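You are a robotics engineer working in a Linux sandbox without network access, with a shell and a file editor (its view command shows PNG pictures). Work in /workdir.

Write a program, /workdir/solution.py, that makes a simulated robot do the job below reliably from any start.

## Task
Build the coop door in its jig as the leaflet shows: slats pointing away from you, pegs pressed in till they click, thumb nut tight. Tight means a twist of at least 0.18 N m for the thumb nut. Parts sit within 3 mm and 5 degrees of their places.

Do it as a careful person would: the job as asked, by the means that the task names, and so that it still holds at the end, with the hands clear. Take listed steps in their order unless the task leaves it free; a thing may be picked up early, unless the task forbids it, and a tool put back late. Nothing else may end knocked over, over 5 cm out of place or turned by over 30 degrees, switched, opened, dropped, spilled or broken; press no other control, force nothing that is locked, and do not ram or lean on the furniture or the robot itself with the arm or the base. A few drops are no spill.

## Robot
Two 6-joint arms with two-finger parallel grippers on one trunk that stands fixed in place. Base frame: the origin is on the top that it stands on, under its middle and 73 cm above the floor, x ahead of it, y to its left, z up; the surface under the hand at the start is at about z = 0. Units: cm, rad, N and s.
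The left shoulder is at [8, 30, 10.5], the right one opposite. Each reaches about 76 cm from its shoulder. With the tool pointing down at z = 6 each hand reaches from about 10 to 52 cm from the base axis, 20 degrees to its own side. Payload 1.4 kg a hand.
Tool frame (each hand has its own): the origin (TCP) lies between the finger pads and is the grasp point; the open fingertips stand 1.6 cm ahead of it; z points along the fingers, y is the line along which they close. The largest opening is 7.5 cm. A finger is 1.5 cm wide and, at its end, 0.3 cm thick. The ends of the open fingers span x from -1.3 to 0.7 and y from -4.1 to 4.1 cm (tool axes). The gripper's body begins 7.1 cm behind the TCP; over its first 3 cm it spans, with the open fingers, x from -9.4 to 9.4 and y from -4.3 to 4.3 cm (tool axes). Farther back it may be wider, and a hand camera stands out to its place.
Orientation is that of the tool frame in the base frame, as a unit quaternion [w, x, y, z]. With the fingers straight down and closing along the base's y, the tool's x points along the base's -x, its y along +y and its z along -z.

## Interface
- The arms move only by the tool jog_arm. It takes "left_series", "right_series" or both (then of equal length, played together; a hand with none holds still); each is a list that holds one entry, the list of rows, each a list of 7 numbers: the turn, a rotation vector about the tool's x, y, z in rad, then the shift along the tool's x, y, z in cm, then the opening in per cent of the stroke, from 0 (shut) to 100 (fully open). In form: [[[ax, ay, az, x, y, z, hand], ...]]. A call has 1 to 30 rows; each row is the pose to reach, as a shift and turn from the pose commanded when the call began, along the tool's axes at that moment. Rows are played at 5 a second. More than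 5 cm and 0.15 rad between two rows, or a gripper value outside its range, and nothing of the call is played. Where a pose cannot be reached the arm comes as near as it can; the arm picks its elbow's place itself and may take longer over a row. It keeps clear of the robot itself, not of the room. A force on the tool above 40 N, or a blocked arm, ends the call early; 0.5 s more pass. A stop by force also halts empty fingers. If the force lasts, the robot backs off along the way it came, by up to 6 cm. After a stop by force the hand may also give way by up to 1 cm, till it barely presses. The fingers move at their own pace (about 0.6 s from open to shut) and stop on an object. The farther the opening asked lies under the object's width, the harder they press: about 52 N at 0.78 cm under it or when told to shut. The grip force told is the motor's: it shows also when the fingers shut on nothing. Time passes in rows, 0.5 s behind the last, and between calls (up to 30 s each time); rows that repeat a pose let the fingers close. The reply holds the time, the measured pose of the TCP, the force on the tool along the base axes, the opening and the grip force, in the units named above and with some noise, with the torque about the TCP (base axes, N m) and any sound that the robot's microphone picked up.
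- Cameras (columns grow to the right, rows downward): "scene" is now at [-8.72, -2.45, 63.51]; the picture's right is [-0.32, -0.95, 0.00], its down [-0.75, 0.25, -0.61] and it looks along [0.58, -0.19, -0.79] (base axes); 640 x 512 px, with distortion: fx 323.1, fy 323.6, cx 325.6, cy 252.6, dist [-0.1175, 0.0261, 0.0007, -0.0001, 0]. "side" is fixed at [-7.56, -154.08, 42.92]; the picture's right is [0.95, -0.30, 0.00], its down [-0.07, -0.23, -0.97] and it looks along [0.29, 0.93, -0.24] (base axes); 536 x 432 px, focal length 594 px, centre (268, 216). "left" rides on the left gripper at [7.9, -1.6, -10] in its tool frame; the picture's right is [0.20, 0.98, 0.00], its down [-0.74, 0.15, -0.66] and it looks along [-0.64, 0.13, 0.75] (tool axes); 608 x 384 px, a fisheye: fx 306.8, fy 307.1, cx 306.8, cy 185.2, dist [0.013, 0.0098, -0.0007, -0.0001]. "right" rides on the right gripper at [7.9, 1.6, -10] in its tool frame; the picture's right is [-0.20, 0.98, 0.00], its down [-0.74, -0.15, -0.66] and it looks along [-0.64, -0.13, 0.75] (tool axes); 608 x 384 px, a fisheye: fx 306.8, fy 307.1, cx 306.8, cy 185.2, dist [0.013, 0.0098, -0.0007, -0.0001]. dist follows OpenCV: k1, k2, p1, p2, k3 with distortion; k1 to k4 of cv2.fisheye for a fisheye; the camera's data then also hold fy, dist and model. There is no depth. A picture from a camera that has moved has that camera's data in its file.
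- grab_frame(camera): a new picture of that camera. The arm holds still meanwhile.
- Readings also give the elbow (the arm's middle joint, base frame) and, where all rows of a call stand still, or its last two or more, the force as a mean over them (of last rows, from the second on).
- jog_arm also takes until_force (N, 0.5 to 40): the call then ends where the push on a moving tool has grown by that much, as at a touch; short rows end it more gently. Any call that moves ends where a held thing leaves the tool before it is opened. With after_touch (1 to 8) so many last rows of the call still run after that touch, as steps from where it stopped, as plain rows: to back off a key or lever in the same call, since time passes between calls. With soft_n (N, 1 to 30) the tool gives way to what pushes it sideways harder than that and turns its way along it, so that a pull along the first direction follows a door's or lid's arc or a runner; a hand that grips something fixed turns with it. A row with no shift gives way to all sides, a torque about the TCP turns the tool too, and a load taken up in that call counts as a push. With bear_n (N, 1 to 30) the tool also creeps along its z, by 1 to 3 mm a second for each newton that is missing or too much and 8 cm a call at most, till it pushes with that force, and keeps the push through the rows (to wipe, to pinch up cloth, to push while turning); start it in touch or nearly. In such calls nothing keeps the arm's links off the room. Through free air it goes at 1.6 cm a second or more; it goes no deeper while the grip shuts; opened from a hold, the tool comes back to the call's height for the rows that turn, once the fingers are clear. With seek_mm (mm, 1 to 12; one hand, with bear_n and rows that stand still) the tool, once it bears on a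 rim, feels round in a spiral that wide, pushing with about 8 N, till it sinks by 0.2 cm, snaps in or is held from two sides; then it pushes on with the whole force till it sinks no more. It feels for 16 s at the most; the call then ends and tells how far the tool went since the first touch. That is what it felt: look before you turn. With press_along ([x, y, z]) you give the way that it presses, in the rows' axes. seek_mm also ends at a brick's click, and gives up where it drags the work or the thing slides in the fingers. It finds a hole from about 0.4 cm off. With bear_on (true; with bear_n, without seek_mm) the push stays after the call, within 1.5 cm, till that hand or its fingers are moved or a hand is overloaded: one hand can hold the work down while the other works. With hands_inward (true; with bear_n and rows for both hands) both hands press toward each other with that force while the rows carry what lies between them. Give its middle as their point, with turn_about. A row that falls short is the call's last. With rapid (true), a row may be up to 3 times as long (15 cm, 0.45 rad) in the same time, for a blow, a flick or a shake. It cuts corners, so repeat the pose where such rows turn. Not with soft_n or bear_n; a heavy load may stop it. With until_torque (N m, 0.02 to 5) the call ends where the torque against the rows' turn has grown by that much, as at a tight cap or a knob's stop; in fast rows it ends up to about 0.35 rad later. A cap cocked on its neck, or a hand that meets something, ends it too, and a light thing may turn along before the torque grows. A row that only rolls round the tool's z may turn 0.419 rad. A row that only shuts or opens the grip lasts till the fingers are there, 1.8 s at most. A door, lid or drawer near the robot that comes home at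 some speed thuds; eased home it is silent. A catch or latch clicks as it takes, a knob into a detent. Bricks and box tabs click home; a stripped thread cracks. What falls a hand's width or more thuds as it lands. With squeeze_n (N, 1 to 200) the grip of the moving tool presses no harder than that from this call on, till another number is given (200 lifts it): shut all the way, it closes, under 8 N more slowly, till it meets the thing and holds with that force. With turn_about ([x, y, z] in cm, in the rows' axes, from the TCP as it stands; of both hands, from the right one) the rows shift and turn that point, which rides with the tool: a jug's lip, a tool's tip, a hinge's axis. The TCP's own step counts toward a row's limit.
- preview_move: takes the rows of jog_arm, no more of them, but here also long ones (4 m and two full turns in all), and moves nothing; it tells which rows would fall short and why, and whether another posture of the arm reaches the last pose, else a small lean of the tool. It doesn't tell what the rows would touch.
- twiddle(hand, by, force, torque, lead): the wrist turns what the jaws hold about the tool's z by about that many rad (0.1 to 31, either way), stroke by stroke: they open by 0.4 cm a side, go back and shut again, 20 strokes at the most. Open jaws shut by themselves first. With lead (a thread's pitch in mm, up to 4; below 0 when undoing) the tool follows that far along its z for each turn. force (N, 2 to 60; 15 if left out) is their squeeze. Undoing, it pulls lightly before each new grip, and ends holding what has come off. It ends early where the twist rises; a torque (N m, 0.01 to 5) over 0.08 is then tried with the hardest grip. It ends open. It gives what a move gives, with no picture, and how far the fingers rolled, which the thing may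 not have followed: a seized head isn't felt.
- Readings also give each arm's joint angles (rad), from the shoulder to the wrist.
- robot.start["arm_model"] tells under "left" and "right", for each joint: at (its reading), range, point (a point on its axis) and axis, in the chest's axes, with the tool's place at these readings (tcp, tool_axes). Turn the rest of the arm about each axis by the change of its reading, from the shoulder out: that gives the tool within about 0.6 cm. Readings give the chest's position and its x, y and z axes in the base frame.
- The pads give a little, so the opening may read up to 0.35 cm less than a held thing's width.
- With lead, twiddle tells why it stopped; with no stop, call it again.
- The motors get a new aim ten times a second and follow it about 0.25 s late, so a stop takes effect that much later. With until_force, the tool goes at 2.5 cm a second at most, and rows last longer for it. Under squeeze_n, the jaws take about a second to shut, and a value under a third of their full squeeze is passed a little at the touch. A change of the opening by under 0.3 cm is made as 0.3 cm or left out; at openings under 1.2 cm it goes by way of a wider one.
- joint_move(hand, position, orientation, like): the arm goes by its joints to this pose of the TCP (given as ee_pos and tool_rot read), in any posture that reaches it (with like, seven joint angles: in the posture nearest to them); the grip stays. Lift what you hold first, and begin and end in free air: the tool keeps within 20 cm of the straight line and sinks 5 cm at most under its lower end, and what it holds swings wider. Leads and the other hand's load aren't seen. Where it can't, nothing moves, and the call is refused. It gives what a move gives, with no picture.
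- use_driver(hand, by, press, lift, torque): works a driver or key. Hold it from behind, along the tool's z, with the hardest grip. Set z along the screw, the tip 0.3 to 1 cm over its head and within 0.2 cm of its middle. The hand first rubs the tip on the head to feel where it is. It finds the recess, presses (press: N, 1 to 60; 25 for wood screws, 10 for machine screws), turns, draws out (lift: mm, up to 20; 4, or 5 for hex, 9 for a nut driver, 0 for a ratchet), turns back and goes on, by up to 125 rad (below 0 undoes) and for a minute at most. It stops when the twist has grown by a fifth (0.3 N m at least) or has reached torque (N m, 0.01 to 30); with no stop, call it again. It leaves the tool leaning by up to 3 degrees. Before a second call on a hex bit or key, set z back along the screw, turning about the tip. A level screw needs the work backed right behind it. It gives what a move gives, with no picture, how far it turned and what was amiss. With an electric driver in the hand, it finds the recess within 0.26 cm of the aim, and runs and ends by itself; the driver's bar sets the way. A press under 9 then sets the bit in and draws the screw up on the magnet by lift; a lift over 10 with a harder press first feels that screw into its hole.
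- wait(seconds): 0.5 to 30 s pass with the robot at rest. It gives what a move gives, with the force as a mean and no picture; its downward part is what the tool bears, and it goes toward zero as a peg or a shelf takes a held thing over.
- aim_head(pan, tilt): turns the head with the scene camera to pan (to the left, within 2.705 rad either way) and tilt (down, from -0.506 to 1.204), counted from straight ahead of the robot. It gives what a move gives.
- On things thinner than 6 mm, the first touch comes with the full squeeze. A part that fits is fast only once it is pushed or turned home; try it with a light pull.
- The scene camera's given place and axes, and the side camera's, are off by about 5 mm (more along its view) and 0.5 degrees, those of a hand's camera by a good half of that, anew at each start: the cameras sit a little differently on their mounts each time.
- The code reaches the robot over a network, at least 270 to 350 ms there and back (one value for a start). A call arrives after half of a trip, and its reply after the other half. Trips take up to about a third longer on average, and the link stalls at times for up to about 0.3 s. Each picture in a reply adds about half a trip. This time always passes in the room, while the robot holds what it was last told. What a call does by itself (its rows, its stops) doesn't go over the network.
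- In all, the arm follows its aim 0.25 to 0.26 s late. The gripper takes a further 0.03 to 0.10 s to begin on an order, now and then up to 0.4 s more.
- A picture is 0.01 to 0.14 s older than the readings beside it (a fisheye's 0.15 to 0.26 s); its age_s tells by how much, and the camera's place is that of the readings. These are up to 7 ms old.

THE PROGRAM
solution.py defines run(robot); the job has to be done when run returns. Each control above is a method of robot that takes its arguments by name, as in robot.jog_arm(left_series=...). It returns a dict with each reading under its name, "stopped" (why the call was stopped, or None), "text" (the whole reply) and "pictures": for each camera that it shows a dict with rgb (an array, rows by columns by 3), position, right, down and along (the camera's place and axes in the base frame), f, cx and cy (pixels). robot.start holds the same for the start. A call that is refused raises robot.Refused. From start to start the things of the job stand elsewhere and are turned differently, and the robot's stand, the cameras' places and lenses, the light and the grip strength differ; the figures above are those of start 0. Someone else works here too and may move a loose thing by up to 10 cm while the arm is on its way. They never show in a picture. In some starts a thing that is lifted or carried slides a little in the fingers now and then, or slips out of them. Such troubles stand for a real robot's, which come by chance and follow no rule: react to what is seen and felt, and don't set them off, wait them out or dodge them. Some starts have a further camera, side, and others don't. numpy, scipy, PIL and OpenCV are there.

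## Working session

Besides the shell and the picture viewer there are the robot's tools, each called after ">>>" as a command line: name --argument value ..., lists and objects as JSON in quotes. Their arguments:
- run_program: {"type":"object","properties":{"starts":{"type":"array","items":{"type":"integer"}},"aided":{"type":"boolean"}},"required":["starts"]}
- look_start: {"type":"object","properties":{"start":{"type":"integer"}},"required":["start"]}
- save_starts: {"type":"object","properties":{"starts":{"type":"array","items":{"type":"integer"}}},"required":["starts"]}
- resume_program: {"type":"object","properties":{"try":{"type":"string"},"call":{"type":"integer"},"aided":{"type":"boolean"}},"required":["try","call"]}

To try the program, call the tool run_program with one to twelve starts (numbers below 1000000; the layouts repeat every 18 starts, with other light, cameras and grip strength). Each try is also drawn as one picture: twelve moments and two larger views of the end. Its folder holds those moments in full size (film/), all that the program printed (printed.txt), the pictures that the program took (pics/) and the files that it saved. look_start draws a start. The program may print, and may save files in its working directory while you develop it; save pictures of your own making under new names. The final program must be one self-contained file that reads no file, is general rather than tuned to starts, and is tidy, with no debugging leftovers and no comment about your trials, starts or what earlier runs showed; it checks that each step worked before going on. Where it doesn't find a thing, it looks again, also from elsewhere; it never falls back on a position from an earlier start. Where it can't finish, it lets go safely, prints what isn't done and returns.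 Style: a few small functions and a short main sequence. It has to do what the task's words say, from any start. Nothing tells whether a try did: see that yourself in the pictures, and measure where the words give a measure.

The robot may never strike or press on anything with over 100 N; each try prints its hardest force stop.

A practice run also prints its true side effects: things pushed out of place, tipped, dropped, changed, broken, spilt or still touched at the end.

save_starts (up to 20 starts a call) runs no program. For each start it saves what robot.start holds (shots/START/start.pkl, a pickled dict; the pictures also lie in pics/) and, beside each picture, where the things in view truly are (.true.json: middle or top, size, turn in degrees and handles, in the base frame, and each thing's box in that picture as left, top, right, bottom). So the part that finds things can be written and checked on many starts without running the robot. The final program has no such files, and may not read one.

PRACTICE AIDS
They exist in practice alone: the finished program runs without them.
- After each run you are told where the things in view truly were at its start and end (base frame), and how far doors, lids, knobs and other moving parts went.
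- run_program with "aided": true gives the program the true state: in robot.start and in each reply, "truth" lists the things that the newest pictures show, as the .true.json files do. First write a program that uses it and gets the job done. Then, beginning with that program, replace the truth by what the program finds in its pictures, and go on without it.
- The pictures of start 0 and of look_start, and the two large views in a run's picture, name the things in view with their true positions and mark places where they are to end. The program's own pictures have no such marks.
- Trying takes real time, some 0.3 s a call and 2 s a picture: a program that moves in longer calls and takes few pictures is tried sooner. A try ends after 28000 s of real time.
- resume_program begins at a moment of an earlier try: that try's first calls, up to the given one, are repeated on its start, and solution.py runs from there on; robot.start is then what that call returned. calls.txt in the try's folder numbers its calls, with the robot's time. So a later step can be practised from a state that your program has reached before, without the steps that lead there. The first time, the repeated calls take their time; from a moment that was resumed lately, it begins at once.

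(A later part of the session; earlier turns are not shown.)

```bash
cd /workdir && cat src/25_hand.py src/30_arm.py
```

```text
# ---------------------------------------------------------------- the hand's shape, in the tool frame

# Cuts through a finger: z, and there its ends along x and its thickness.
FINGER = np.array([[1.6, -0.3, 0.7, 0.25], [0.8, -0.95, 0.7, 0.35], [0, -1.5, 0.7, 0.47], [-1.3, -2.4, 0.7, 0.72],
                   [-2.4, -3.6, 0.7, 1.15], [-3.5, -5.5, 0.7, 1.6], [-4.3, -7.3, 0.7, 1.9], [-5.2, -9.4, 0.7, 2.3],
                   [-7, -9.4, 0.7, 2.4]])
PAD = np.array([0.15, 0, 1.12])      # the middle of the pads' ends
# Balls (middle, radius) round the gripper's body and its camera's stalk.
BODY = np.array([[-4.4, 0, -10.5, 4.5], [-4.4, 0, -15, 3.8], [-0.5, 0, -9.5, 3], [-7, 0, -9, 3], [4, 0, -10.7, 1.8]])


def finger_points(opening, across=2):
    """Points on both fingers, by finger and cut."""
    return np.array([[[[x, side * (opening / 2 + y), z] for x in np.linspace(back, front, across) for y in (0, thick)]
                      for z, back, front, thick in FINGER] for side in (-1, 1)])


def hide_hand(view, hand, opening):
    for finger in finger_points(opening):
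        for cuts in (finger[:4], finger[3:]):
            view.hide(carry(hand, cuts.reshape(-1, 3)))
    view.clear[int(0.8 * len(view.clear)):] = 0


def pinch(x, y, z, yaw=0.0, tilt=0.0):
    """The tool pose that has the pads' ends at this point."""
    return tool(x, y, z, yaw, tilt) @ pose(-PAD)


# ---------------------------------------------------------------- arms

JOINTS = [0, 1, 3, 4, 5, 6]
FRICTION = np.array([2.5, 4, 3, 7, 7, 10]) * 1e-3      # how far each joint trails its aim, rad
SHAKE = np.r_[np.repeat(np.linspace(2.2, 0.6, 8) * np.resize([1, -1], 8), 2), 0, 0]
# What an arm's readings are off by, as typical sizes: joint zeros, sag per N m, stand, camera mount, play.
ZEROS, SAG, STAND, MOUNT, PLAY = (slice(i, i + 6) for i in range(0, 30, 6))
SPREAD = np.r_[0.012, 0.02, 0.02, 0.04, 0.04, 0.05, 1e-6, 0.001, 0.001, 0.01, 0.01, 0.005, 2, 2, 0.8, 0.015, 0.015, 1e-6,
               [0.25] * 3, [0.005] * 3, [1e-6] * 3, [0.002] * 3]


class Arm:
    """One arm, driven in true poses by way of its fitted errors."""

    def __init__(self, robot, side):
        self.robot, self.side, self.reply = robot, side, robot.start
        model, chest = robot.start["arm_model"][side], np.array(robot.start["chest position"])
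        self.zero, self.limits = np.array(model["at"])[JOINTS], np.array(model["range"])[JOINTS].T
        self.points, self.axes = np.array(model["point"])[JOINTS] + chest, np.array(model["axis"])[JOINTS]
        self.axes /= norm(self.axes, axis=1, keepdims=True)
        self.home = from_axes(model["tool_axes"], model["tcp"] + chest)
        self.base = self.points[0]
        self.lens = View(robot.start["pictures"][side])
        self.mount = inv(self.reading()) @ self.lens.pose
        hide_hand(self.lens, self.reading(), 7.5)
        self.errors = np.zeros(len(SPREAD))
        self.q = self.joints(self.reading(), self.zero)      # the joint angles last aimed at
        self.opening, self.tone, self.sounds = 7.5, None, ""
        self.barred = np.zeros((0, 6))      # joint angles at which it was stopped in free air

    def read(self, name):
        return self.reply[f"{self.side}_{name}"]

    def reading(self):
        return pose(self.read("ee_pos"), Rotation.from_quat(np.roll(self.read("tool_rot"), -1)).as_rotvec())

    def chain(self, q):
        """Tool pose, joint places and joint axes of the ideal arm."""
        M, places, axes = np.eye(4), [], []
        for i, (point, axis) in enumerate(zip(self.points, self.axes)):
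            link = pose(turn=(q[..., i] - self.zero[i])[..., None] * axis)
            link[..., :3, 3] = point - link[..., :3, :3] @ point
            M = M @ link
            places.append(M[..., :3, :3] @ point + M[..., :3, 3])
            axes.append(M[..., :3, :3] @ axis)
        return M @ self.home, np.stack(places, -2), np.stack(axes, -2)

    def joints(self, goal, q, rounds=4):
        """Joint angles that bring the ideal arm nearest to the goal, starting from q."""
        q = np.broadcast_to(q, goal.shape[:-2] + (6,))
        for _ in range(rounds):
            M, places, axes = self.chain(q)
            turn = np.cross(M[..., :3, :3], goal[..., :3, :3], axis=-2).sum(-1) / 2
            miss = np.concatenate([goal[..., :3, 3] - M[..., :3, 3], 20 * turn], -1)
            rates = np.concatenate([np.cross(axes, M[..., None, :3, 3] - places), 20 * axes], -1)
            step = np.linalg.solve(rates @ np.swapaxes(rates, -1, -2) + 0.2 * np.eye(6), rates @ miss[..., None])[..., 0]
            step /= np.maximum(1, np.abs(step).max(-1, keepdims=True) / 0.5)
            q = np.clip(q + step, self.limits[0] + 0.03, self.limits[1] - 0.03)
        return q

    def weight(self, q):
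        """The torque of the arm's own weight at each joint, N m."""
        M, places, axes = self.chain(q)
        lumps = [(1, 1.3, places[..., 1:3, :].mean(-2)), (2, 0.9, places[..., 2:4, :].mean(-2)),
                 (3, 0.47, places[..., 4, :]), (4, 0.37, places[..., 5, :]), (5, 0.75, carry(M, [[-2, 0, -9]])[..., 0, :])]
        return sum((np.arange(6) <= last) * (axes * np.cross(at[..., None, :] - places, [0, 0, -0.098 * mass])).sum(-1)
                   for last, mass, at in lumps)

    def stand(self, errors):
        return pose(self.base + errors[STAND][:3], errors[STAND][3:]) @ pose(-self.base)

    def true(self, q, errors=None, weight=None):
        """Where the tool really is at these joint readings."""
        errors = self.errors if errors is None else errors
        weight = self.weight(q) if weight is None else weight
        return self.stand(errors) @ self.chain(q + errors[ZEROS] + errors[SAG] * weight + errors[PLAY] * np.tanh(weight / 0.05))[0]

    def eye(self, errors=None):
        """The hand camera's pose in the tool frame."""
        errors = self.errors if errors is None else errors
        return self.mount @ pose(errors[MOUNT][:3], errors[MOUNT][3:])

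    def solve(self, goal, q=None):
        """Joint readings that truly bring the tool to the goal, and whether they do."""
        if q is None:
            way = goal[..., :2, 3] - 18 * goal[..., :2, 2] - self.base[:2]
            bearing = np.arctan2(way[..., 1], way[..., 0])
            roll = np.radians(wrap(np.degrees(bearing - np.arctan2(-goal[..., 0, 1], goal[..., 1, 1]))))
            mirror = self.axes[0, 2]
            q = np.stack(np.broadcast_arrays(mirror * bearing, 0.4, 1.3, 0.9, 1.57, mirror * np.clip(roll, -1.9, 1.9)), -1)
        for rounds in (6, 6, 3):
            q = self.joints(goal @ inv(self.true(q)) @ self.chain(q)[0], q, rounds)
        return q, np.abs((self.true(q) - goal) * [20, 20, 20, 1]).max((-1, -2)) < 0.03

    def aim(self):
        """The true pose last aimed at."""
        return self.true(self.q)

    def where(self):
        """The true pose by the last reading."""
        return self.true(self.joints(self.reading(), self.q))

    def play(self, rows, **options):
        """Runs rows of joint angles. False if the arm was stopped on the way."""
        for first in range(0, len(rows), 30):
            part = np.array(rows[first:first + 30])
            steps = twist(inv(self.chain(self.q)[0]) @ self.chain(part)[0])
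            series = np.c_[steps, np.full(len(part), self.opening / 7.5 * 100)].tolist()
            self.q = part[-1]
            self.reply = self.robot.jog_arm(**{self.side + "_series": [series]}, **options)
            self.sounds += str(self.reply.get("heard", ""))
            if self.reply["stopped"] or "out of reach" in self.reply["text"]:
                self.sync()
                if "left the tool" in str(self.reply["stopped"]):
                    raise Lost
                return False
        return True

    def sync(self, share=1.0):
        """Draws the joint angles last aimed at toward those that are read."""
        self.q = self.q + share * (self.joints(self.reading(), self.q, 8) - self.q)

    def rows(self, waypoints, pace):
        """Rows from the present aim through joint waypoints, at most pace cm apart."""
        rows = [self.q]
        for q in waypoints:
            step = np.diff(self.chain(np.linspace(rows[-1], q, 9))[0], axis=0)
            need = max(norm(step[:, :3, 3], axis=1).max() / pace, norm(step[:, :3, :3], axis=(1, 2)).max() / 0.17)
            rows += list(np.linspace(rows[-1], q, int(8 * need) + 2)[1:])
        return rows[1:]

    def shake(self, q, size=1.0):
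        """Rows that rock the joints about q, less and less, so that friction leaves them there."""
        return list(q + size * SHAKE[:, None] * FRICTION * [1, 1, -1, 1, 1, 1])

    def follow(self, waypoints, pace=3.0, settle=False):
        """Goes through joint waypoints in free air."""
        rows = self.rows(waypoints, pace)
        if not self.play(rows + (self.shake(rows[-1]) if settle else rows[-1:])):
            return False
        if settle:
            self.sync(0.6)
        return True

    def line(self, goal):
        """Joint waypoints of the straight way to the goal."""
        begin = self.aim()
        whole = twist(inv(begin) @ goal)
        parts = np.linspace(0, 1, int(max(norm(whole[3:]) / 3, norm(whole[:3]) / 0.12)) + 2)[1:, None]
        return list(self.solve(begin @ pose(parts * whole[3:], parts * whole[:3]), self.q)[0])

    def move(self, goal, pace=3.0, settle=False):
        return self.follow(self.line(goal), pace, settle)

    def settle(self, goal, pace=1.5, within=0.1):
        """Comes to rest at the goal, in free air. Returns how far off it is."""
        for limit in (within, 0.3, 0):
            self.move(goal, pace, True)
            off = norm((self.where() - goal)[:3, 3])
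            if not limit < off < 0.9 or self.read("wrist_force")[2] > 7:
                break
        return off

    def grip(self, opening, **options):
        self.opening = opening
        self.play([self.q] * 5, **options)
        return self.read("gripper_width")

    def shut(self):
        """Shuts the fingers, gently at first so as not to tip the thing between them."""
        self.grip(0, squeeze_n=6)
        return self.grip(0, squeeze_n=200)

    def snap(self):
        """A picture of the hand's camera, with its true pose and the joint readings that go with it."""
        view = View(self.robot.grab_frame(camera=self.side)["pictures"][self.side])
        view.q = self.joints(view.pose @ inv(self.mount), self.q)
        view.pose = self.true(view.q) @ self.eye()
        return view
```

```bash
cd /workdir && cat src/40_calib.py src/50_find.py
```

```text
# ---------------------------------------------------------------- measuring the arms' errors

FINGERTIPS = np.array([[0.6, -3.92, 1.45], [0.6, 3.92, 1.45]])


def table_tone(view):
    """The commonest colour on the table top."""
    _, tones, clear = view.plan(*TABLE, 0, 0.7)
    bins = np.arange(0.04, 0.45, 0.005)
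    count = ndimage.gaussian_filter(np.histogram2d(*tones[clear][:, 1:].T, bins=[bins, bins])[0], 3, mode="constant")
    return np.r_[0, bins[list(np.unravel_index(count.argmax(), count.shape))]].astype(np.float32)


def surface_height(ring):
    """The height of the surface with these tones, or None if it is no plain, known one."""
    light, red, yellow = np.median(ring, 0)
    if (np.ptp(np.percentile(ring, [4, 96], axis=0), axis=0) > [0.45, 0.2, 0.3]).any():
        return None
    for height, fits in ((FRAME_TOP, red > 0.3), (SLAT_THICK, yellow > 0.3 and 0 < red < 0.2),
                         (BLOCK_TOP, -0.08 < red < -0.02 and -0.14 < yellow < -0.05 and light > -0.3),
                         (0.0, max(abs(red), abs(yellow)) < 0.05)):
        if fits:
            return height


def find_dots(view, middle, reach=24, step=0.08):
    """Holes and knots: their pixels, and the heights of the surfaces they lie in."""
    points, tones, clear = view.plan(middle - reach, middle + reach, middle[2], step)
    eye = view.pose[:3, 3]
    clear &= norm(points[..., :2] - eye[:2], axis=2) < 1.9 * (eye[2] - middle[2])
    light = np.ascontiguousarray(tones[..., 0])
    depth = cv2.morphologyEx(light, cv2.MORPH_BLACKHAT, np.ones((int(1.6 / step) | 1,) * 2, np.uint8))
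    labels = ndimage.label((depth > 0.3) & (depth > 0.45 * ndimage.maximum_filter(depth, int(0.9 / step))))[0]
    dots, pad = [], int(0.5 / step)
    for number, box in enumerate(ndimage.find_objects(labels), 1):
        sizes = [(s.stop - s.start) * step for s in box]
        box = tuple(slice(max(s.start - pad, 0), s.stop + pad) for s in box)
        if not (0.25 < min(sizes) and max(sizes) < min(1.4, 1.5 * min(sizes)) and clear[box].all()):
            continue
        away = ndimage.distance_transform_edt(labels[box] != number) * step
        ring = tones[box][(away > 0.25) & (away < 0.45)]
        height = surface_height(ring) if depth[box][away == 0].max() > 0.45 else None
        if height is not None:
            dark = np.clip(1 - np.exp(light[box] - np.median(ring[:, 0])) - 0.15, 0, 0.4) * (away < 0.2)
            if dark.any():
                dots.append([*view.pixel((points[box] * dark[..., None]).sum((0, 1)) / dark.sum()), height])
    return np.reshape(dots, (-1, 3))


def match_dots(seen, known, reach, near):
    """For each seen dot the index of the known one (or -1), after the common shift that pairs the most."""
    if not len(seen):
        return np.zeros(0, int)
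    gaps = (known - seen[:, None]) * [1, 1, 50]
    shifts = np.r_[np.zeros((1, 3)), gaps[norm(gaps, axis=2) < reach]]
    misses = norm(gaps - shifts[:, None, None], axis=3)
    best = misses[(np.minimum(misses.min(2), near).sum(1) + 0.15 * norm(shifts, axis=1)).argmin()]
    return np.where(best.min(1) < near, best.argmin(1), -1)


def find_fingertips(arm, views):
    """The pixels of the open fingers' ends, from what stays dark in all the views."""
    light = np.percentile([view.rgb.mean(2) for view in views], 75, axis=0)
    tips = []
    for u, v in views[0].project(carry(inv(arm.mount), FINGERTIPS)).astype(int):
        patch = cv2.resize(light[v - 22:v + 23, u - 22:u + 23], None, fx=5, fy=5, interpolation=cv2.INTER_CUBIC)
        labels = ndimage.label(patch < (np.median(patch[:25]) + np.percentile(patch[-25:], 10)) / 2)[0]
        rows, columns = np.nonzero(labels == np.bincount(labels[labels > 0]).argmax())
        tips.append([u - 22.4 + columns[rows < rows.min() + 10].mean() / 5, v - 22.4 + rows.min() / 5])
    return np.array(tips)


def fit_errors(arm, views, sights, marks, anchors, tips):
    """Fits the arm's errors so that all sights (view, mark, pixel) of each mark agree. Returns the misses in pixels.

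    The first marks are also drawn to their anchors (x, y, doubt).
    """
    which, mark, pixels = sights[:, 0].astype(int), sights[:, 1].astype(int), sights[:, 2:]
    q, lens = np.array([view.q for view in views]), views[0]
    weight, rays, seen, trust = arm.weight(q), lens.ray(pixels), np.unique(mark), np.ones(len(sights))
    tied = seen[seen < len(anchors)]

    def misses(errors):
        eyes = (arm.true(q, errors, weight) @ arm.eye(errors))[which]
        way = np.einsum("nij,nj->ni", eyes[:, :3, :3], rays)
        far = (marks[mark, 2] - eyes[:, 2, 3]) / way[:, 2]
        share = trust / far ** 4
        for axis in (0, 1):
            spots = eyes[:, axis, 3] + far * way[:, axis]
            marks[seen, axis] = np.bincount(mark, share * spots)[seen] / np.bincount(mark, share)[seen]
        return lens.project(np.einsum("nji,nj->ni", eyes[:, :3, :3], marks[mark] - eyes[:, :3, 3])) - pixels

    def residuals(x):
        dots = misses(x * SPREAD) * np.sqrt(trust)[:, None]
        ties = (marks[tied, :2] - anchors[tied, :2]) / anchors[tied, 2:] * np.sqrt(np.minimum(np.bincount(mark, trust)[tied], 1))[:, None]
        fingers = lens.project(carry(inv(arm.eye(x * SPREAD)), FINGERTIPS)) - tips
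        return np.r_[dots.ravel() / 0.7, ties.ravel(), fingers.ravel() / 0.7, x]

    for scale in (6, 2, 1.2):
        arm.errors = SPREAD * least_squares(residuals, arm.errors / SPREAD, max_nfev=3).x
        trust = 1 / (1 + (norm(misses(arm.errors), axis=1) / scale) ** 2)
    return norm(misses(arm.errors), axis=1)


def calibrate(arm, views, holes, doubt):
    """Fits the arm's errors to the dots in its views, taking them in one by one. The first ones show the known holes."""
    marks, sights, tips = holes.copy(), np.zeros((0, 4)), find_fingertips(arm, views)
    anchors = np.c_[holes[:, :2], np.full(len(holes), doubt)]
    for number, view in enumerate(views):
        view.pose = arm.true(view.q) @ arm.eye()
        dots = find_dots(view, view.ground(view.centre - [0, 70], SLAT_THICK))
        dots = dots[(dots[:, 2] < FRAME_TOP) | (holes[0, 2] > BLOCK_TOP)]
        seen = view.ground(dots[:, :2], dots[:, 2])
        pairs = match_dots(seen, marks, *((5.0, 1.7) if len(sights) < 8 else (2.0, 0.8 + doubt)))
        for dot, place, mark in zip(dots, seen, pairs):
            if mark < 0 and dot[2] != FRAME_TOP:
                mark, marks = len(marks), np.r_[marks, [place]]
            if mark >= 0:
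                sights = np.r_[sights, [[number, mark, *dot[:2]]]]
        misses = fit_errors(arm, views, sights, marks, anchors, tips) if len(sights) > 2 else np.full(len(sights), 9.0)
    for view in views:
        view.pose = arm.true(view.q) @ arm.eye()
    print('   calib', arm.side, len(misses), len(set(sights[misses < 2, 1]) & set(range(len(holes)))), len(holes), np.percentile(misses, [50, 90]), np.degrees(arm.errors[:6]), arm.errors[12:15])      # DEV
    if len(set(sights[misses < 2, 1]) & set(range(len(holes)))) < len(holes) / 2:
        arm.errors = np.zeros(len(SPREAD))
        raise Lost


# ---------------------------------------------------------------- finding things

LYING = np.array([3, 3, 0, 0, 0, 0.5])      # how far a fit may shift and turn a thing that lies flat


def outline(view, pieces, M):
    """Points on a thing's outline as the camera sees it (in the thing's axes), with their outward picture normals."""
    eye, points, normals = view.pose[:3, 3], [], []
    shadows = [((carry(M, p) - eye)[:, :2] / np.maximum(eye[2] - carry(M, p)[:, 2:], 0.1)).astype(np.float32) for p in pieces]
    spacing = np.clip(np.ptp(np.concatenate(pieces)) / 30, 0.2, 0.6)
    for piece, shadow in zip(pieces, shadows):
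        hull = piece[cv2.convexHull(shadow, returnPoints=False)[:, 0]]
        for a, b in zip(hull, np.roll(hull, -1, 0)):
            count = int(np.ceil(norm(b - a) / spacing))
            for point in a + (b - a) * ((np.arange(count) + 0.5) / count)[:, None]:
                way = carry(M, [point])[0] - eye
                if not any(cv2.pointPolygonTest(cv2.convexHull(other), tuple(way[:2] / max(-way[2], 0.1)), False) > 0
                           for other in shadows if other is not shadow):
                    points.append(point)
                    normals.append((b - a) / norm(b - a))
    points = np.array(points)
    along = view.pixel(carry(M, points + 0.01 * np.array(normals))) - view.pixel(carry(M, points))
    return points, along[:, ::-1] * [-1, 1] / norm(along, axis=1, keepdims=True)


def find_edges(view, kind, pixels, normals, reach):
    """How far out along each normal the kind's colour ends, whether that place is in view and whether it ends there."""
    steps = np.arange(-np.ceil(reach) - 3, np.ceil(reach) + 3.1, 0.5)
    tones, clear = view.sample(pixels[:, None] + steps[:, None] * normals[:, None])
    inside, weights = tones[:, :3].mean(1), [0.4 if kind.tones[0] else 0, 1, 1]
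    alike = clear[:, 0] & (kind.likeness(*inside.T) > 0.5)
    own = np.median(inside[alike], 0) if alike.sum() > 3 else kind.tones
    contrast = (own - tones[:, -3:].mean(1)) * weights
    contrast = np.where(clear[:, -1:] & (norm(contrast, axis=1, keepdims=True) > 0.04), contrast, kind.tones * weights)
    size = np.maximum(norm(contrast, axis=1), 0.06)
    drop = -ndimage.gaussian_filter1d((tones * weights * contrast[:, None]).sum(2) / size[:, None] ** 2, 2, axis=1, order=1)
    clear = ndimage.minimum_filter1d(clear, 7, axis=1)
    rows, at = np.arange(len(pixels)), (drop * clear * np.exp(-0.5 * (steps / reach) ** 2))[:, 4:-4].argmax(1) + 4
    before, peak, after = (drop[rows, at + i] for i in (-1, 0, 1))
    shift = steps[at] + 0.5 * np.clip((after - before) / np.maximum(2 * (2 * peak - before - after), 1e-9), -1, 1)
    within = kind.likeness(*(sum(tones[rows, np.maximum(at - i, 0)] for i in (4, 5, 6)) / 3).T)
    return shift, clear[:, len(steps) // 2], clear[rows, at] & (peak > 0.04) & (within > 0.3)


def find_hole(view, M, reach=0.7, step=0.04):
    """The middle of a dark round hole near the origin of M, in its plane; None if none is in clear view."""
    x, y = np.mgrid[-reach - 0.8:reach + 0.8:step, -reach - 0.8:reach + 0.8:step]
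    points = carry(M, np.dstack([x, y, 0 * x]))
    tones, clear = view.sample(view.pixel(points))
    light, r = np.exp(tones[..., 0]), np.hypot(*np.ogrid[-19:20, -19:20]) * step
    core, ring = (cv2.filter2D(light, -1, np.float32(part / part.sum())) for part in (r < 0.35, (r > 0.55) & (r < 0.75)))
    best = np.unravel_index(np.where(np.hypot(x, y) < reach, core / ring, 9).argmin(), x.shape)
    away = np.hypot(x - x[best], y - y[best])
    if core[best] > 0.65 * ring[best] or not clear[away < 0.6].all():
        return None
    dark = ramp(light, 0.8 * ring[best], 0.5 * (ring[best] + core[best])) * (away < 0.62)
    return (points * dark[..., None]).sum((0, 1)) / dark.sum()


def fit_pose(view, kind, guess, freedom=LYING, reaches=(1.0, 0.5, 0.25, 0.15), holed=True):
    """Moves a thing's pose till its outline and holes lie on the picture's.

    Returns the pose, the share of the outline in view, and the share of that which the picture bears out.
    """
    x, M = np.zeros(6), guess
    for reach in reaches:
        points, normals = outline(view, kind.pieces, M)
        pixels = view.pixel(carry(M, points))
        scale = view.focal[0] / np.median(norm(carry(M, points) - view.pose[:3, 3], axis=1))
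        shift, shown, found = find_edges(view, kind, pixels, normals, max(reach * scale, 2))
        if found.sum() < 6:
            return M, shown.mean(), 0.0
        targets = (pixels + shift[:, None] * normals)[found]
        holes = [(hole, find_hole(view, M @ pose(hole))) for hole in kind.holes if holed and reach < 0.3]
        holes = np.reshape([pair for pair in holes if pair[1] is not None], (-1, 2, 3))

        def residuals(x):
            M = guess @ pose(*(x * freedom).reshape(2, 3))
            edges = ((view.pixel(carry(M, points[found])) - targets) * normals[found]).sum(1)
            edges /= (1 + (edges / max(0.8, 0.4 * reach * scale)) ** 2) ** 0.25
            return np.r_[edges, 8 * (view.pixel(carry(M, holes[:, 0])) - view.pixel(holes[:, 1])).ravel(), x]

        x = least_squares(residuals, x, max_nfev=8).x
        M = guess @ pose(*(x * freedom).reshape(2, 3))
    found[found] = np.abs(residuals(x)[:found.sum()]) < max(1.1, (0.07 + kind.length / 300) * scale)
    ends = np.abs(points[:, 1]) < 0.47 * kind.width
    agreed = [(found & shown & part).sum() / max((shown & part).sum(), 1) for part in (True, ends)]
    return M, min(shown.mean(), 2 * shown[ends].mean()), min(agreed[0], agreed[1] + 0.15)


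def stands_out(view, kind, M):
    """How much more of the kind's colour lies within a thing's outline (in its worst piece) than just round it."""
    hulls = [cv2.convexHull(np.int32(16 * view.pixel(carry(M, piece)))) for piece in kind.pieces]
    masks = [cv2.fillConvexPoly(np.zeros(view.clear.shape, np.uint8), hull, 1, shift=4) > 0 for hull in hulls]
    away = cv2.distanceTransform(np.uint8(~np.any(masks, 0)), cv2.DIST_L2, 3)
    ring = (away > 1.5) & (away < 2.5 + 0.4 * view.focal[0] / norm(M[:3, 3] - view.pose[:3, 3]))
    shares = [kind.likeness(*view.tones[part & (view.clear > 0)].T) for part in masks + [ring]]
    shares = [share.mean() if len(share) else 0.5 for share in shares]
    return min(shares[:-1]) - shares[-1]


def candidates(view, kind, level):
    """Rough poses at which the kind's footprint matches its colour in the view from above."""
    step, eye = np.clip(kind.width / 8, 0.2, 0.5), view.pose[:3, 3]
    reach = 2.0 * (eye[2] - level)
    low, high = np.maximum(TABLE[0], eye[:2] - reach), np.minimum(TABLE[1], eye[:2] + reach)
    points, tones, clear = view.plan(low, high, level + kind.height / 2, step)
    clear &= norm(points[..., :2] - eye[:2], axis=2) < reach
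    votes = np.float32((kind.likeness(*np.moveaxis(tones, -1, 0)) - 0.4) * clear)
    half = int((kind.length / 2 + 2.5) / step)
    yaws = np.arange(0, 360 if kind is PEG else min(kind.period, 180), min(45, 140 / kind.length))
    scores = []
    for yaw in yaws:
        shape = np.zeros((2 * half + 1,) * 2, np.uint8)
        for piece in kind.pieces:
            corners = carry(flat(0, 0, 0, yaw), piece)[:, 1::-1] / step + half
            cv2.fillConvexPoly(shape, cv2.convexHull(np.int32(16 * corners)), 1, shift=4)
        away = ndimage.distance_transform_edt(1 - shape) * step
        ring = (away > 0.3) & (away < 0.4 + 3 * step)
        scores.append(cv2.filter2D(votes, -1, np.float32(shape / shape.sum() - ring / ring.sum()), borderType=cv2.BORDER_CONSTANT))
    best, turn, found = np.max(scores, 0), np.argmax(scores, 0), []
    while best.max() > 0.38 and len(found) < 12:
        at = np.unravel_index(best.argmax(), best.shape)
        found.append(flat(*points[at][:2], level, yaws[turn[at]]))
        local = np.abs(carry(inv(found[-1]), points))
        best[(local[..., 0] < 0.5 * kind.length + 0.5) & (local[..., 1] < 0.5 * kind.width + 0.8)] = 0
    return found


def same(kind, M, other):
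    """Whether two things of a kind can't lie at both of these poses."""
    x, y, z = np.abs((inv(M) @ other)[:3, 3])
    return x < 0.7 * kind.length and y < 0.8 * kind.width and z < 1


def find(view, kind, level=0.0):
    """The poses of all things of this kind that lie at the level in good view."""
    fits, found = [], []
    for guess in candidates(view, kind, level):
        for turn in np.arange(0.0, kind.period, 180):
            M, shown, agreed = fit_pose(view, kind, guess @ about(2, turn))
            if shown > (0.4 if kind is PEG else 0.6) and agreed > 0.6 and (kind is not NUT or find_hole(view, M @ up(NUT_THICK), 0.3) is not None):
                fits.append(((agreed + stands_out(view, kind, M)) / 2, M))
    for score, M in sorted(fits, key=lambda fit: -fit[0]):
        if score > kind.sure and not any(same(kind, M, other) or same(kind, other, M) for other in found):
            found.append(M)
    return found


def largest_patch(view, low, height, gap, test):
    """The points of a level plane that make the largest patch whose tones pass the test, bridging gaps of some cells."""
    points, tones, clear = view.plan(low, TABLE[1], height, 0.25)
    passed = ndimage.binary_opening(clear & test(*np.moveaxis(cv2.GaussianBlur(tones, (0, 0), 0.7), -1, 0)))
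    labels, count = ndimage.label(ndimage.binary_dilation(passed, iterations=gap))
    labels *= passed
    return points[labels == 1 + np.bincount(labels.ravel())[1:].argmax()][:, :2] if count else np.zeros((0, 2))


def find_frame(view):
    """The pose of the red door frame, its long side across x; None if it isn't in full view."""
    patch = largest_patch(view, TABLE[0], FRAME_TOP, 1, lambda light, red, yellow: red > 0.27)
    middle, sides, angle = cv2.minAreaRect(np.float32(patch))
    return flat(*middle, 0, wrap(angle, 90)) if np.abs(np.sort(sides) - [23, 32]).max() < 2.5 else None


def find_leaflet(view, frame):
    """The pose of the pale leaflet that leans behind the jig, from its foot; None if it isn't in view."""
    patch = largest_patch(view, frame[:2, 3] + [13, -45], 0, 6,
                          lambda light, red, yellow: (light > -0.1) & (abs(red + 0.095) < 0.04) & (abs(yellow + 0.135) < 0.045))
    if len(patch) < 2000:
        return None
    front = np.percentile(patch[:, 0], 0.5)
    foot = patch[patch[:, 0] < front + 4, 1]
    return flat(front - 0.5, (foot.min() + foot.max()) / 2) @ about(1, LEAFLET_LEAN)
```

```bash
cd /workdir && cat src/60_plan.py src/70_bench.py
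```

```text
# ---------------------------------------------------------------- planning

def gaps(points, solids):
    """Each point's distance from the nearest solid (a pose, and points whose bounding box it fills)."""
    least, spread = np.full(points.shape[:-1], 8.0), points.reshape(-1, 3)
    low, high = spread.min(0) - 8, spread.max(0) + 8
    for M, corners in solids:
        if (carry(M, corners).min(0) < high).all() and (carry(M, corners).max(0) > low).all():
            out = np.abs(carry(inv(M), points) - (corners.min(0) + corners.max(0)) / 2) - np.ptp(corners, axis=0) / 2
            least = np.minimum(least, norm(np.maximum(out, 0), axis=-1) + np.minimum(out.max(-1), 0))
    return least


def skin(kind):
    """Points along the edges of a kind's bounding box."""
    corners = box(*np.transpose([kind.points.min(0), kind.points.max(0)]))
    return np.concatenate(np.linspace(corners[:4], corners[4:], int(kind.length / 1.2) + 2))


def clearance(arm, q, opening, solids, cargo=np.zeros((0, 3)), tips_free=0.0):
    """The least room round the arm, its hand and its cargo (points in the tool frame) at each set of joint angles.

    The lowest 'tips_free' cm of room over the table are not asked of the fingers and the cargo.
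    """
    near = np.r_[finger_points(opening, 3).reshape(-1, 3), cargo]
    balls = np.r_[np.c_[near, np.zeros(len(near))], BODY, [[*arm.mount[:3, 3] + [0.6, 0, -0.7], 1.9]]]
    places = carry(arm.stand(arm.errors), arm.chain(q)[1])
    links = np.stack([places[:, 4], places[:, 3], 0.7 * places[:, 3] + 0.3 * places[:, 2]], 1)
    points = np.concatenate([carry(arm.true(q), balls[:, :3]), links], 1)
    floor = points[..., 2] + np.r_[np.full(len(near), tips_free), np.zeros(points.shape[1] - len(near))]
    upper_arm = norm(points[:, :, None] - np.linspace(places[:, 1], places[:, 2], 8, axis=1)[:, None], axis=3).min(2) - 4.5
    room = np.min([gaps(points, solids), floor, WALL - points[..., 1], upper_arm], 0) - np.r_[balls[:, 3], 3.8, 3.8, 3.2]
    return room.min(1) - 3 * (np.abs(q[:, None] - arm.barred).max(2) < 0.15).any(1)


def leeway(arm, q):
    """How far the nearest joint is from the end of its range, in degrees."""
    return np.degrees(np.minimum(q - arm.limits[0], arm.limits[1] - q).min(-1))


def route(arm, end, solids, cargo):
    """Joint waypoints to the joint angles 'end': straight there if that is clear, else over the top or drawn in."""
    ends = np.array([arm.q, end])
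    poses, routes, worst = arm.true(ends), [[end]], []
    for height in (9, 12, 16):
        tops = arm.solve(up(np.maximum(height - poses[:, 2, 3], 0)) @ poses, ends)[0]
        drawn = [np.r_[q[0], 0.1, 1.6, 1.1, q[4:]] for q in tops]
        routes += [[*tops, end], [tops[0], *drawn, tops[1], end]]
    rooms = clearance(arm, ends, arm.opening, solids, cargo)
    for waypoints in routes:
        rows = np.array(arm.rows(waypoints, 1.2))
        wanted = (rooms - 0.2 + 0.15 * norm(arm.true(rows)[:, None, :3, 3] - poses[:, :3, 3], axis=2)).min(1)
        worst.append((clearance(arm, rows, arm.opening, solids, cargo) - np.minimum(wanted, 2)).min())
        if worst[-1] > 0:
            break
    return routes[int(np.argmax(worst))]


def rate(arm, tools, opening, solids):
    """How good each tool pose is to work at: room round it (1 cm counts in full) and joint range. Below 0 is unfit."""
    q, reached = arm.solve(tools)
    above, also = arm.solve(up(HOVER) @ tools, q)
    score, good = np.full(len(tools), -9.0), reached & also
    if good.any():
        room = clearance(arm, q[good], opening, solids, tips_free=0.9)
        room = np.minimum(room, clearance(arm, (q + above)[good] / 2, opening, solids))
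        score[good] = np.minimum(room, 1) + 12 * np.minimum(room - 0.25, 0)
        score[good] -= np.clip(1 - np.minimum(leeway(arm, q), leeway(arm, above))[good] / 12, 0, 1) * 0.3
    return score


def grips(places, gap, yaws, tilts, leans=0):
    """Tool poses, in a thing's axes, for every mix of places along it, yaws, tilts and leans, with a gap under the fingers."""
    x, yaw, tilt, lean = combos(places, yaws, tilts, leans)
    tools = flat(x, 0, 0, yaw) @ about(0, lean) @ pinch(0, 0, 0, 0, tilt)
    return up(gap - carry(tools, finger_points(2.2).reshape(-1, 3))[..., 2].min(1)) @ tools


HOVER = 3.5
HEAD = carry(PEG_LYING, [[0, 0, 3.2]])[0]
# The grips with which each kind is built in, best first, and those that only serve to lay it down elsewhere.
WORK_GRIPS = {BRACE: grips(0, 0.3, [0, 180], [15, 25, 5]), SLAT: grips(-4, 0.2, 0, [15, 8, 22]),
              PEG: grips(HEAD[0], 0.05, 0, 42), BUTTON: grips(0, 0.2, [0, 180], [10, 0, 20]),
              NUT: tool(0, 0, 2.2, np.arange(22.5, 360, 45))}
SPARE_GRIPS = {BRACE: grips([0, -3, 3, -6, 6], 0.35, [0, 180], [0, 20, 35, -15]),
               SLAT: grips([0, -3, 3, -6, 6], 0.3, [0, 180], [0, 20, 35]),
               PEG: np.r_[grips(HEAD[0], 0.05, [0, 180, 20, -20, 160, -160, 40, -40, 140, -140], [0, 15, -20, 30, 44], [0, -20, 20]),
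                          grips(0.7, -0.05, [0, 180, 20, -20, 160, -160, 40, -40, 140, -140], [0, 15, 30]),
                          grips(0, -0.1, [90, -90], [0, 15, -15, 30, 44])],
               BUTTON: np.r_[grips([0, -2, 2], 0.25, [0, 180, 25, -25, 155, -155], [0, 20, -20, 35, 44]),
                             grips(0, 0.25, [90, -90], [0, 20, 35, 44])],
               NUT: grips(0, 0.3, np.arange(22.5, 360, 45), [0, 20, -20, 35, 44])}


def span(kind, grip):
    """The opening that just takes in a kind between the fingers of a grip."""
    pieces = [carry(inv(grip), piece) - PAD for piece in kind.pieces]
    steps = np.linspace(0, 1, int(3 * kind.length))[:, None, None, None]
    x, y, _ = np.concatenate([(p + steps * (p[:, None] - p)).reshape(-1, 3) for p in pieces]).T
    return 2 * np.abs(y[np.abs(x) < 0.8]).max()


class Plan:
    """How to take a thing: the arm, the grip in the thing's axes, the opening, and the spot to lay or drag it to, if any."""

    def __init__(self, score, arm=None, grip=None, opening=None, spot=None, drag=False):
        self.score, self.arm, self.grip, self.opening, self.spot, self.drag = score, arm, grip, opening, spot, drag


def best_of(plans):
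    return max(plans, key=lambda plan: plan.score)


def plan_grip(arm, kind, M, solids):
    """The best work grip on a thing at M."""
    work, opening = WORK_GRIPS[kind], kind.width + 1.3
    score = rate(arm, M @ work, opening, solids) - np.linspace(0, 0.03, len(work))
    return Plan(score.max(), arm, work[score.argmax()], opening)


def free_spots(arm, kind, solids):
    """Free places on the table where the arm could take such a thing with a work grip, and their scores."""
    bearing, radius, turn = combos(np.arange(-100, 91, 5), np.arange(22, 46, 3), np.arange(-90, 91, 30 if kind.length < 9 else 15))
    spots = flat(*(arm.base[:2, None] + radius * [np.cos(np.radians(bearing)), np.sin(np.radians(bearing))]), 0, bearing + turn)
    points = carry(spots, skin(kind))
    inland = np.minimum(points[..., :2] - TABLE[0], TABLE[1] - points[..., :2]).min((1, 2)) - 4
    room = np.minimum(gaps(points, solids).min(1), inland)
    keep = np.argsort(np.random.default_rng(0).random(len(room)) - np.minimum(room, 3.5))[:min(500, (room > 1).sum())]
    worth = np.minimum(room[keep] / 3, rate(arm, spots[keep] @ WORK_GRIPS[kind][0], kind.width + 1.3, solids))
    return spots[keep][worth > 0.3], worth[worth > 0.3]


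def plan_relay(builder, arms, kind, M, solids):
    """The best way for one of the arms to move a thing from M to a spot from which the builder can build it in."""
    (spots, worth), spare, best = free_spots(builder, kind, solids), SPARE_GRIPS[kind], Plan(-9)
    spans = np.round([span(kind, grip) for grip in spare], 1)
    awkward = (np.abs(spare[:, 0, 1]) * 0.6 * (kind is not NUT) + np.abs(spare[:, 2, 1]) * 1.2 + (1 + spare[:, 2, 2]) / 2
               + np.abs(carry(spare, [PAD])[:, 0, 0] - HEAD[0] * (kind is PEG)) / 30)
    for arm, margin in [(arm, margin) for arm in arms for margin in (1.3, 0.6) if len(spots)]:
        openings, taking = np.minimum(spans + margin + (arm.side == "left"), 7.5), np.zeros(len(spare))
        for opening in np.unique(openings):
            taking[openings == opening] = rate(arm, M @ spare[openings == opening], opening, solids)
        taking = np.minimum(taking, margin - 0.3) - awkward
        for i in np.argsort(-taking)[:12]:
            if taking[i] > best.score + 0.05:
                laying = np.minimum(rate(arm, spots @ spare[i], openings[i], solids), worth)
                score = taking[i] + np.minimum(laying - 0.5, 0) + 0.2 * (laying - 1) - norm(spots[:, :2, 3] - M[:2, 3], axis=1) / 300
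                best = best_of([best, Plan(score.max(), arm, spare[i], openings[i], spots[score.argmax()])])
    return best


def plan_drag(arm, kind, M, solids):
    """The best way to draw a thing a little toward free room and into reach, with the fingers' ends on its top."""
    ways = flat(*circle(1, 16).T[..., None] * [0.5, 2, 3.5])
    rooms = gaps(carry(ways @ M, skin(kind)), solids).min(2)
    far = norm((ways[:, -1] @ M)[:, :2, 3] - arm.base[:2], axis=1)
    gains = np.minimum(rooms, [0.3, 1, 3]) @ [5, 1, 0.3] - np.maximum(np.abs(far - 33) - 9, 0) / 5
    places = HEAD[0] if kind is PEG else kind.length * np.array([0, -0.15, 0.15, -0.3, 0.3, -0.4, 0.4])
    touches = up(kind.height) @ grips(places, 0, np.arange(0, 360, 20), [0, 15, 30, 44])
    awkward = (1 + touches[:, 2, 2]) / 2 + np.abs(touches[:, 0, 3]) / 30 + np.abs(touches[:, 0, 1]) * (kind is PEG)
    touching, plans = rate(arm, M @ touches, 0.9, solids), []
    for i in np.argsort(-gains)[:5]:
        score = np.minimum(touching, rate(arm, ways[i, -1] @ M @ touches, 0.9, solids)) - awkward + gains[i] - gains.max()
        plans.append(Plan(score.max() / 2 - 1.8, arm, touches[score.argmax()], 0.9, ways[i, -1] @ M, True))
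    return best_of(plans)


def lookouts(arm, points, solids, near, screens=()):
    """Joint angles from which the hand's camera shows the points: past the screens, close, steep and like 'near' first."""
    yaw, tilt, slant, far = combos(np.arange(0, 360, 20), [-15, 0, 20, 40], [15, 27, 40], [16, 20, 25, 31])
    aims = arm.mount[:3, 3] * [1, 0, 1] + far[:, None] * np.c_[-np.sin(np.radians(slant)), 0 * far, np.cos(np.radians(slant))]
    tools = tool(*points.mean(0), yaw, tilt) @ pose(-aims)
    shown = arm.lens.sample(arm.lens.project(carry(inv(tools @ arm.eye()), points)))[1].mean(1)
    score = 4 * shown - far / 20 - np.maximum(tilt + slant - 20, 0) / 50 - norm((tools - near)[:, :3, :3], axis=(1, 2)) / 4
    rays = np.linspace(points.mean(0), (tools @ arm.eye())[:, :3, 3], 20)[2:8]
    score += np.minimum(gaps(rays, screens).min(0), 1.5)
    q, reached = arm.solve(tools)
    score, q = score[reached], q[reached]
    if len(q):
        score += 5 * np.minimum(clearance(arm, q, 7.5, solids) - 1.8, 0)
    return q[np.argsort(-score)]


# ---------------------------------------------------------------- the bench: what lies where

POLE, FOOT, FOOT_PLATE = box((-5, 5), (-5, 5), (0, 12)), box((-4.5, 4.5), (-4.5, 4.5), (0, 15)), box((-4, 4), (-10, 10), (0, 0.4))
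OVER_PLATE = box((-4, 4), (-10, 10), (3, 4.5))      # where the robot doesn't let a hand go
PARKED = {"left": [0, -0.3, 1.6, 0.6, 1.57, 0], "right": [-1.3, -0.3, 1.6, 0.6, 1.57, 0]}
# Views for measuring an arm and searching the table: bearing and distance from its foot, height, yaw from the bearing, tilt.
FRAME_VIEWS = [(4, -7, 14, -20, 0), (4, -5, 14, 0, 12), (8, -3, 12, -60, 0), (-5, -3, 12, 70, 0), (0, -1, 12, -95, -25),
               (5, 2, 12, 95, -35), (0, 3, 12, 0, 38)]      # bearing and distance count from the frame's
TABLE_VIEWS = {"right": [(-12, 24, 14, 0, 0), (-20, 42, 13, 0, 20), (-28, 32, 12, -80, 0), (-35, 46, 13, 0, 30), (-38, 24, 13, 0, 5),
                         (-48, 38, 12, 70, 25), (-55, 42, 13, 0, 15), (-62, 24, 14, 0, 0), (-75, 32, 12, -80, 20), (-82, 36, 12, 0, 30),
                         (-92, 24, 13, 0, 0), (-60, 26, 12, 90, 0), (-20, 22, 12, -90, 0), (30, 22, 13, 90, 0)],
               "left": [(-20, 24, 14, 0, 5), (-35, 30, 14, 0, 0), (-5, 22, 14, 0, 0), (-5, 36, 12, 0, 30), (-10, 42, 13, 0, 10),
                        (-20, 36, 13, -70, 0), (-12, 30, 11, -95, -10), (-30, 26, 13, 60, 10), (-28, 40, 10, 20, 40), (-42, 36, 13, 0, 0)]}


class Thing:
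    """A loose thing, where it was last seen and from how far."""

    def __init__(self, kind, M, distance=99.0):
        self.kind, self.pose, self.distance = kind, M, distance


class Bench:
    def __init__(self, robot):
        self.robot, self.things, self.frame, self.stud = robot, [], None, None
        self.held, self.standing, self.in_doubt = None, None, False
        self.right, self.left = self.arms = Arm(robot, "right"), Arm(robot, "left")
        self.stands = [(flat(0, 0), POLE)] + [(flat(*arm.base[:2]), part) for arm in self.arms for part in (FOOT, FOOT_PLATE)]
        self.fixed = list(self.stands)

    def all(self, kind):
        return [thing for thing in self.things if thing.kind is kind]

    def solids(self, but=None):
        return (self.fixed + [(flat(*arm.base[:2]), OVER_PLATE) for arm in self.arms]
                + [(thing.pose, piece) for thing in self.things if thing is not but for piece in thing.kind.pieces])

    def go(self, arm, end, cargo=np.zeros((0, 3)), settle=False):
        """Takes an arm to joint angles, after parking the other one."""
        other = self.left if arm is self.right else self.right
        if end is not PARKED[arm.side]:
            self.park(other)
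        for _ in range(3):
            if arm.follow(route(arm, end, self.solids(), cargo), settle=settle):
                return
            arm.barred = np.r_[arm.barred, [arm.q]]
            arm.move(up(3) @ arm.aim(), 1.0)
        arm.barred = np.r_[arm.barred, [end]]
        raise Lost

    def travel(self, arm, goal, cargo=np.zeros((0, 3)), settle=False):
        end = arm.solve(goal)[0]
        if np.abs((arm.true(end) - goal) * [20, 20, 20, 1]).max() > 1:
            raise Lost
        self.go(arm, end, cargo, settle)

    def park(self, arm):
        if np.abs(arm.q - PARKED[arm.side]).max() > 0.05:
            self.go(arm, PARKED[arm.side])

    def snap(self, arm):
        view = arm.snap()
        view.balance(arm.tone)
        hide_hand(view, view.pose @ inv(arm.eye()), arm.read("gripper_width"))
        return view

    def notice(self, view, kinds):
        """Brings the list of things up to date with a picture. Returns those it shows."""
        shown = []
        for M, corners in self.fixed:
            view.hide(carry(M, corners))
        for kind in kinds:
            for M in find(view, kind):
                new = Thing(kind, M, norm(M[:3, 3] - view.pose[:3, 3]))
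                old = [thing for thing in self.all(kind) if thing not in shown and same(kind, M, thing.pose)]
                closer = [thing for thing in old if thing.distance < 0.75 * new.distance and norm((thing.pose - M)[:3, 3]) < 1.5]
                shown.append(closer[0] if closer else new)
                self.things = [thing for thing in self.things if thing not in old] + shown[-1:]
            for thing in self.all(kind):
                middle = 0.6 * skin(kind) + 0.4 * kind.points.mean(0)
                tones, clear = view.sample(view.pixel(carry(thing.pose, middle))[None])
                near = norm(thing.pose[:3, 3] - view.pose[:3, 3]) < 1.7 * view.pose[2, 3]
                if thing not in shown and near and clear.mean() > 0.9 and kind.likeness(*tones[0].T).mean() < 0.15:
                    self.things.remove(thing)
        return shown

    def overview(self, pan=-0.25, tilt=0.92):
        """A picture of the head's camera, with the arms out of the way."""
        for arm in self.arms:
            self.park(arm)
        self.robot.aim_head(pan=pan, tilt=tilt)
        view = View(self.robot.grab_frame(camera="scene")["pictures"]["scene"])
        view.balance(table_tone(view))
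        return view

    def find_jig(self):
        for pan, tilt in ((-0.25, 0.92), (-0.5, 0.8), (0, 1.0)):
            view = self.overview(pan, tilt)
            frame = find_frame(view)
            leaflet = None if frame is None else find_leaflet(view, frame)
            if leaflet is not None:
                self.frame, self.things = frame, []
                self.fixed = self.stands + [(frame, part) for part in JIG] + [(leaflet, LEAFLET)]
                self.notice(view, [BRACE, SLAT, BLOCK])
                if self.all(SLAT):
                    return
        raise Trouble("the frame, the leaflet and the slats aren't to be seen")

    def tour(self, arm, stations):
        """Pictures of the hand's camera from stations round the arm's foot."""
        arm.opening = 7.5
        for bearing, radius, height, yaw, tilt in stations:
            x, y = arm.base[:2] + radius * np.array([np.cos(np.radians(bearing)), np.sin(np.radians(bearing))])
            q, reached = arm.solve(tool(x, y, height, bearing + yaw, tilt))
            if reached and clearance(arm, q[None], 7.5, self.fixed)[0] > 2:
                self.go(arm, q, settle=True)
                yield arm.snap()

    def measure(self, arm, stations, holes, doubt):
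        """Fits an arm's errors on a tour of the stations. Returns the tour's pictures."""
        views = list(self.tour(arm, stations))
        arm.tone = np.median([table_tone(view) for view in views], 0)
        for view in views:
            view.balance(arm.tone)
        calibrate(arm, views, holes, doubt)
        for view in views:
            hide_hand(view, view.pose @ inv(arm.eye()), 7.5)
        return views

    def survey(self):
        """Finds the jig and the parts, and measures both arms' errors."""
        self.find_jig()
        holes = np.concatenate([carry(thing.pose, SLAT.holes) for thing in self.all(SLAT)])
        for view in self.measure(self.left, TABLE_VIEWS["left"], holes, 0.7):
            self.notice(view, [SLAT])
        x, y = self.frame[:2, 3] - self.right.base[:2]
        stations = list(np.add(FRAME_VIEWS, [np.degrees(np.arctan2(y, x)), np.hypot(x, y), 0, 0, 0])) + TABLE_VIEWS["right"]
        for view in self.measure(self.right, stations, carry(self.frame, HOLES), 0.03):
            self.notice(view, [PEG, BUTTON, NUT, BLOCK])

    def search(self, kind):
        """Looks all over the table for a kind of thing."""
        self.notice(self.overview(), [BRACE, SLAT, BUTTON])
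        for arm in self.arms:
            for view in self.tour(arm, TABLE_VIEWS[arm.side]) if not self.all(kind) else []:
                view.balance(arm.tone)
                hide_hand(view, view.pose @ inv(arm.eye()), 7.5)
                self.notice(view, KINDS)
                if self.all(kind):
                    return

    def inspect(self, kind, guesses):
        """Looks at a part that was just built in. Returns its pose, fitted from the best of the guesses."""
        arm = self.right
        arm.opening = 7.5
        stations = lookouts(arm, carry(guesses[0], skin(kind)), self.solids(), arm.aim())
        for reaches in ((0.4, 0.25, 0.15), (1.0, 0.5, 0.25, 0.15)):
            self.go(arm, stations[0], settle=True)
            view = self.snap(arm)
            fits = [fit_pose(view, kind, guess, LYING, reaches, kind is SLAT) for guess in guesses]
            M, _, agreed = max(fits, key=lambda fit: fit[2])
            print('   inspect', kind.name, ['%.2f' % fit[2] for fit in fits], twist(inv(guesses[0]) @ M) * [57.3, 57.3, 57.3, 1, 1, 1])      # DEV
            if agreed > 0.4:
                return M
            stations = stations[np.abs(stations - stations[0]).max(1) > 0.5]
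        raise Trouble(f"the {kind.name} isn't to be seen at its place")

    def look(self, arm, thing, near):
        """Looks at a thing from close by. Returns it as it lies now, or None if it is gone."""
        arm.opening = 7.5
        stations = lookouts(arm, carry(thing.pose, skin(thing.kind)), self.solids(), near, self.fixed)
        for _ in range(3):
            if len(stations):
                self.go(arm, stations[0], settle=True)
                thing.distance = 99.0
                shown = [new for new in self.notice(self.snap(arm), KINDS if arm is self.right else [SLAT]) if new.kind is thing.kind]
                apart = [norm((new.pose - thing.pose)[:3, 3]) for new in shown]
                if shown and min(apart) < 0.4 * thing.kind.length + 1:
                    return shown[int(np.argmin(apart))]
                if thing not in self.things:
                    return None
                stations = stations[np.abs(stations - stations[0]).max(1) > 0.5]
        self.things.remove(thing)
```

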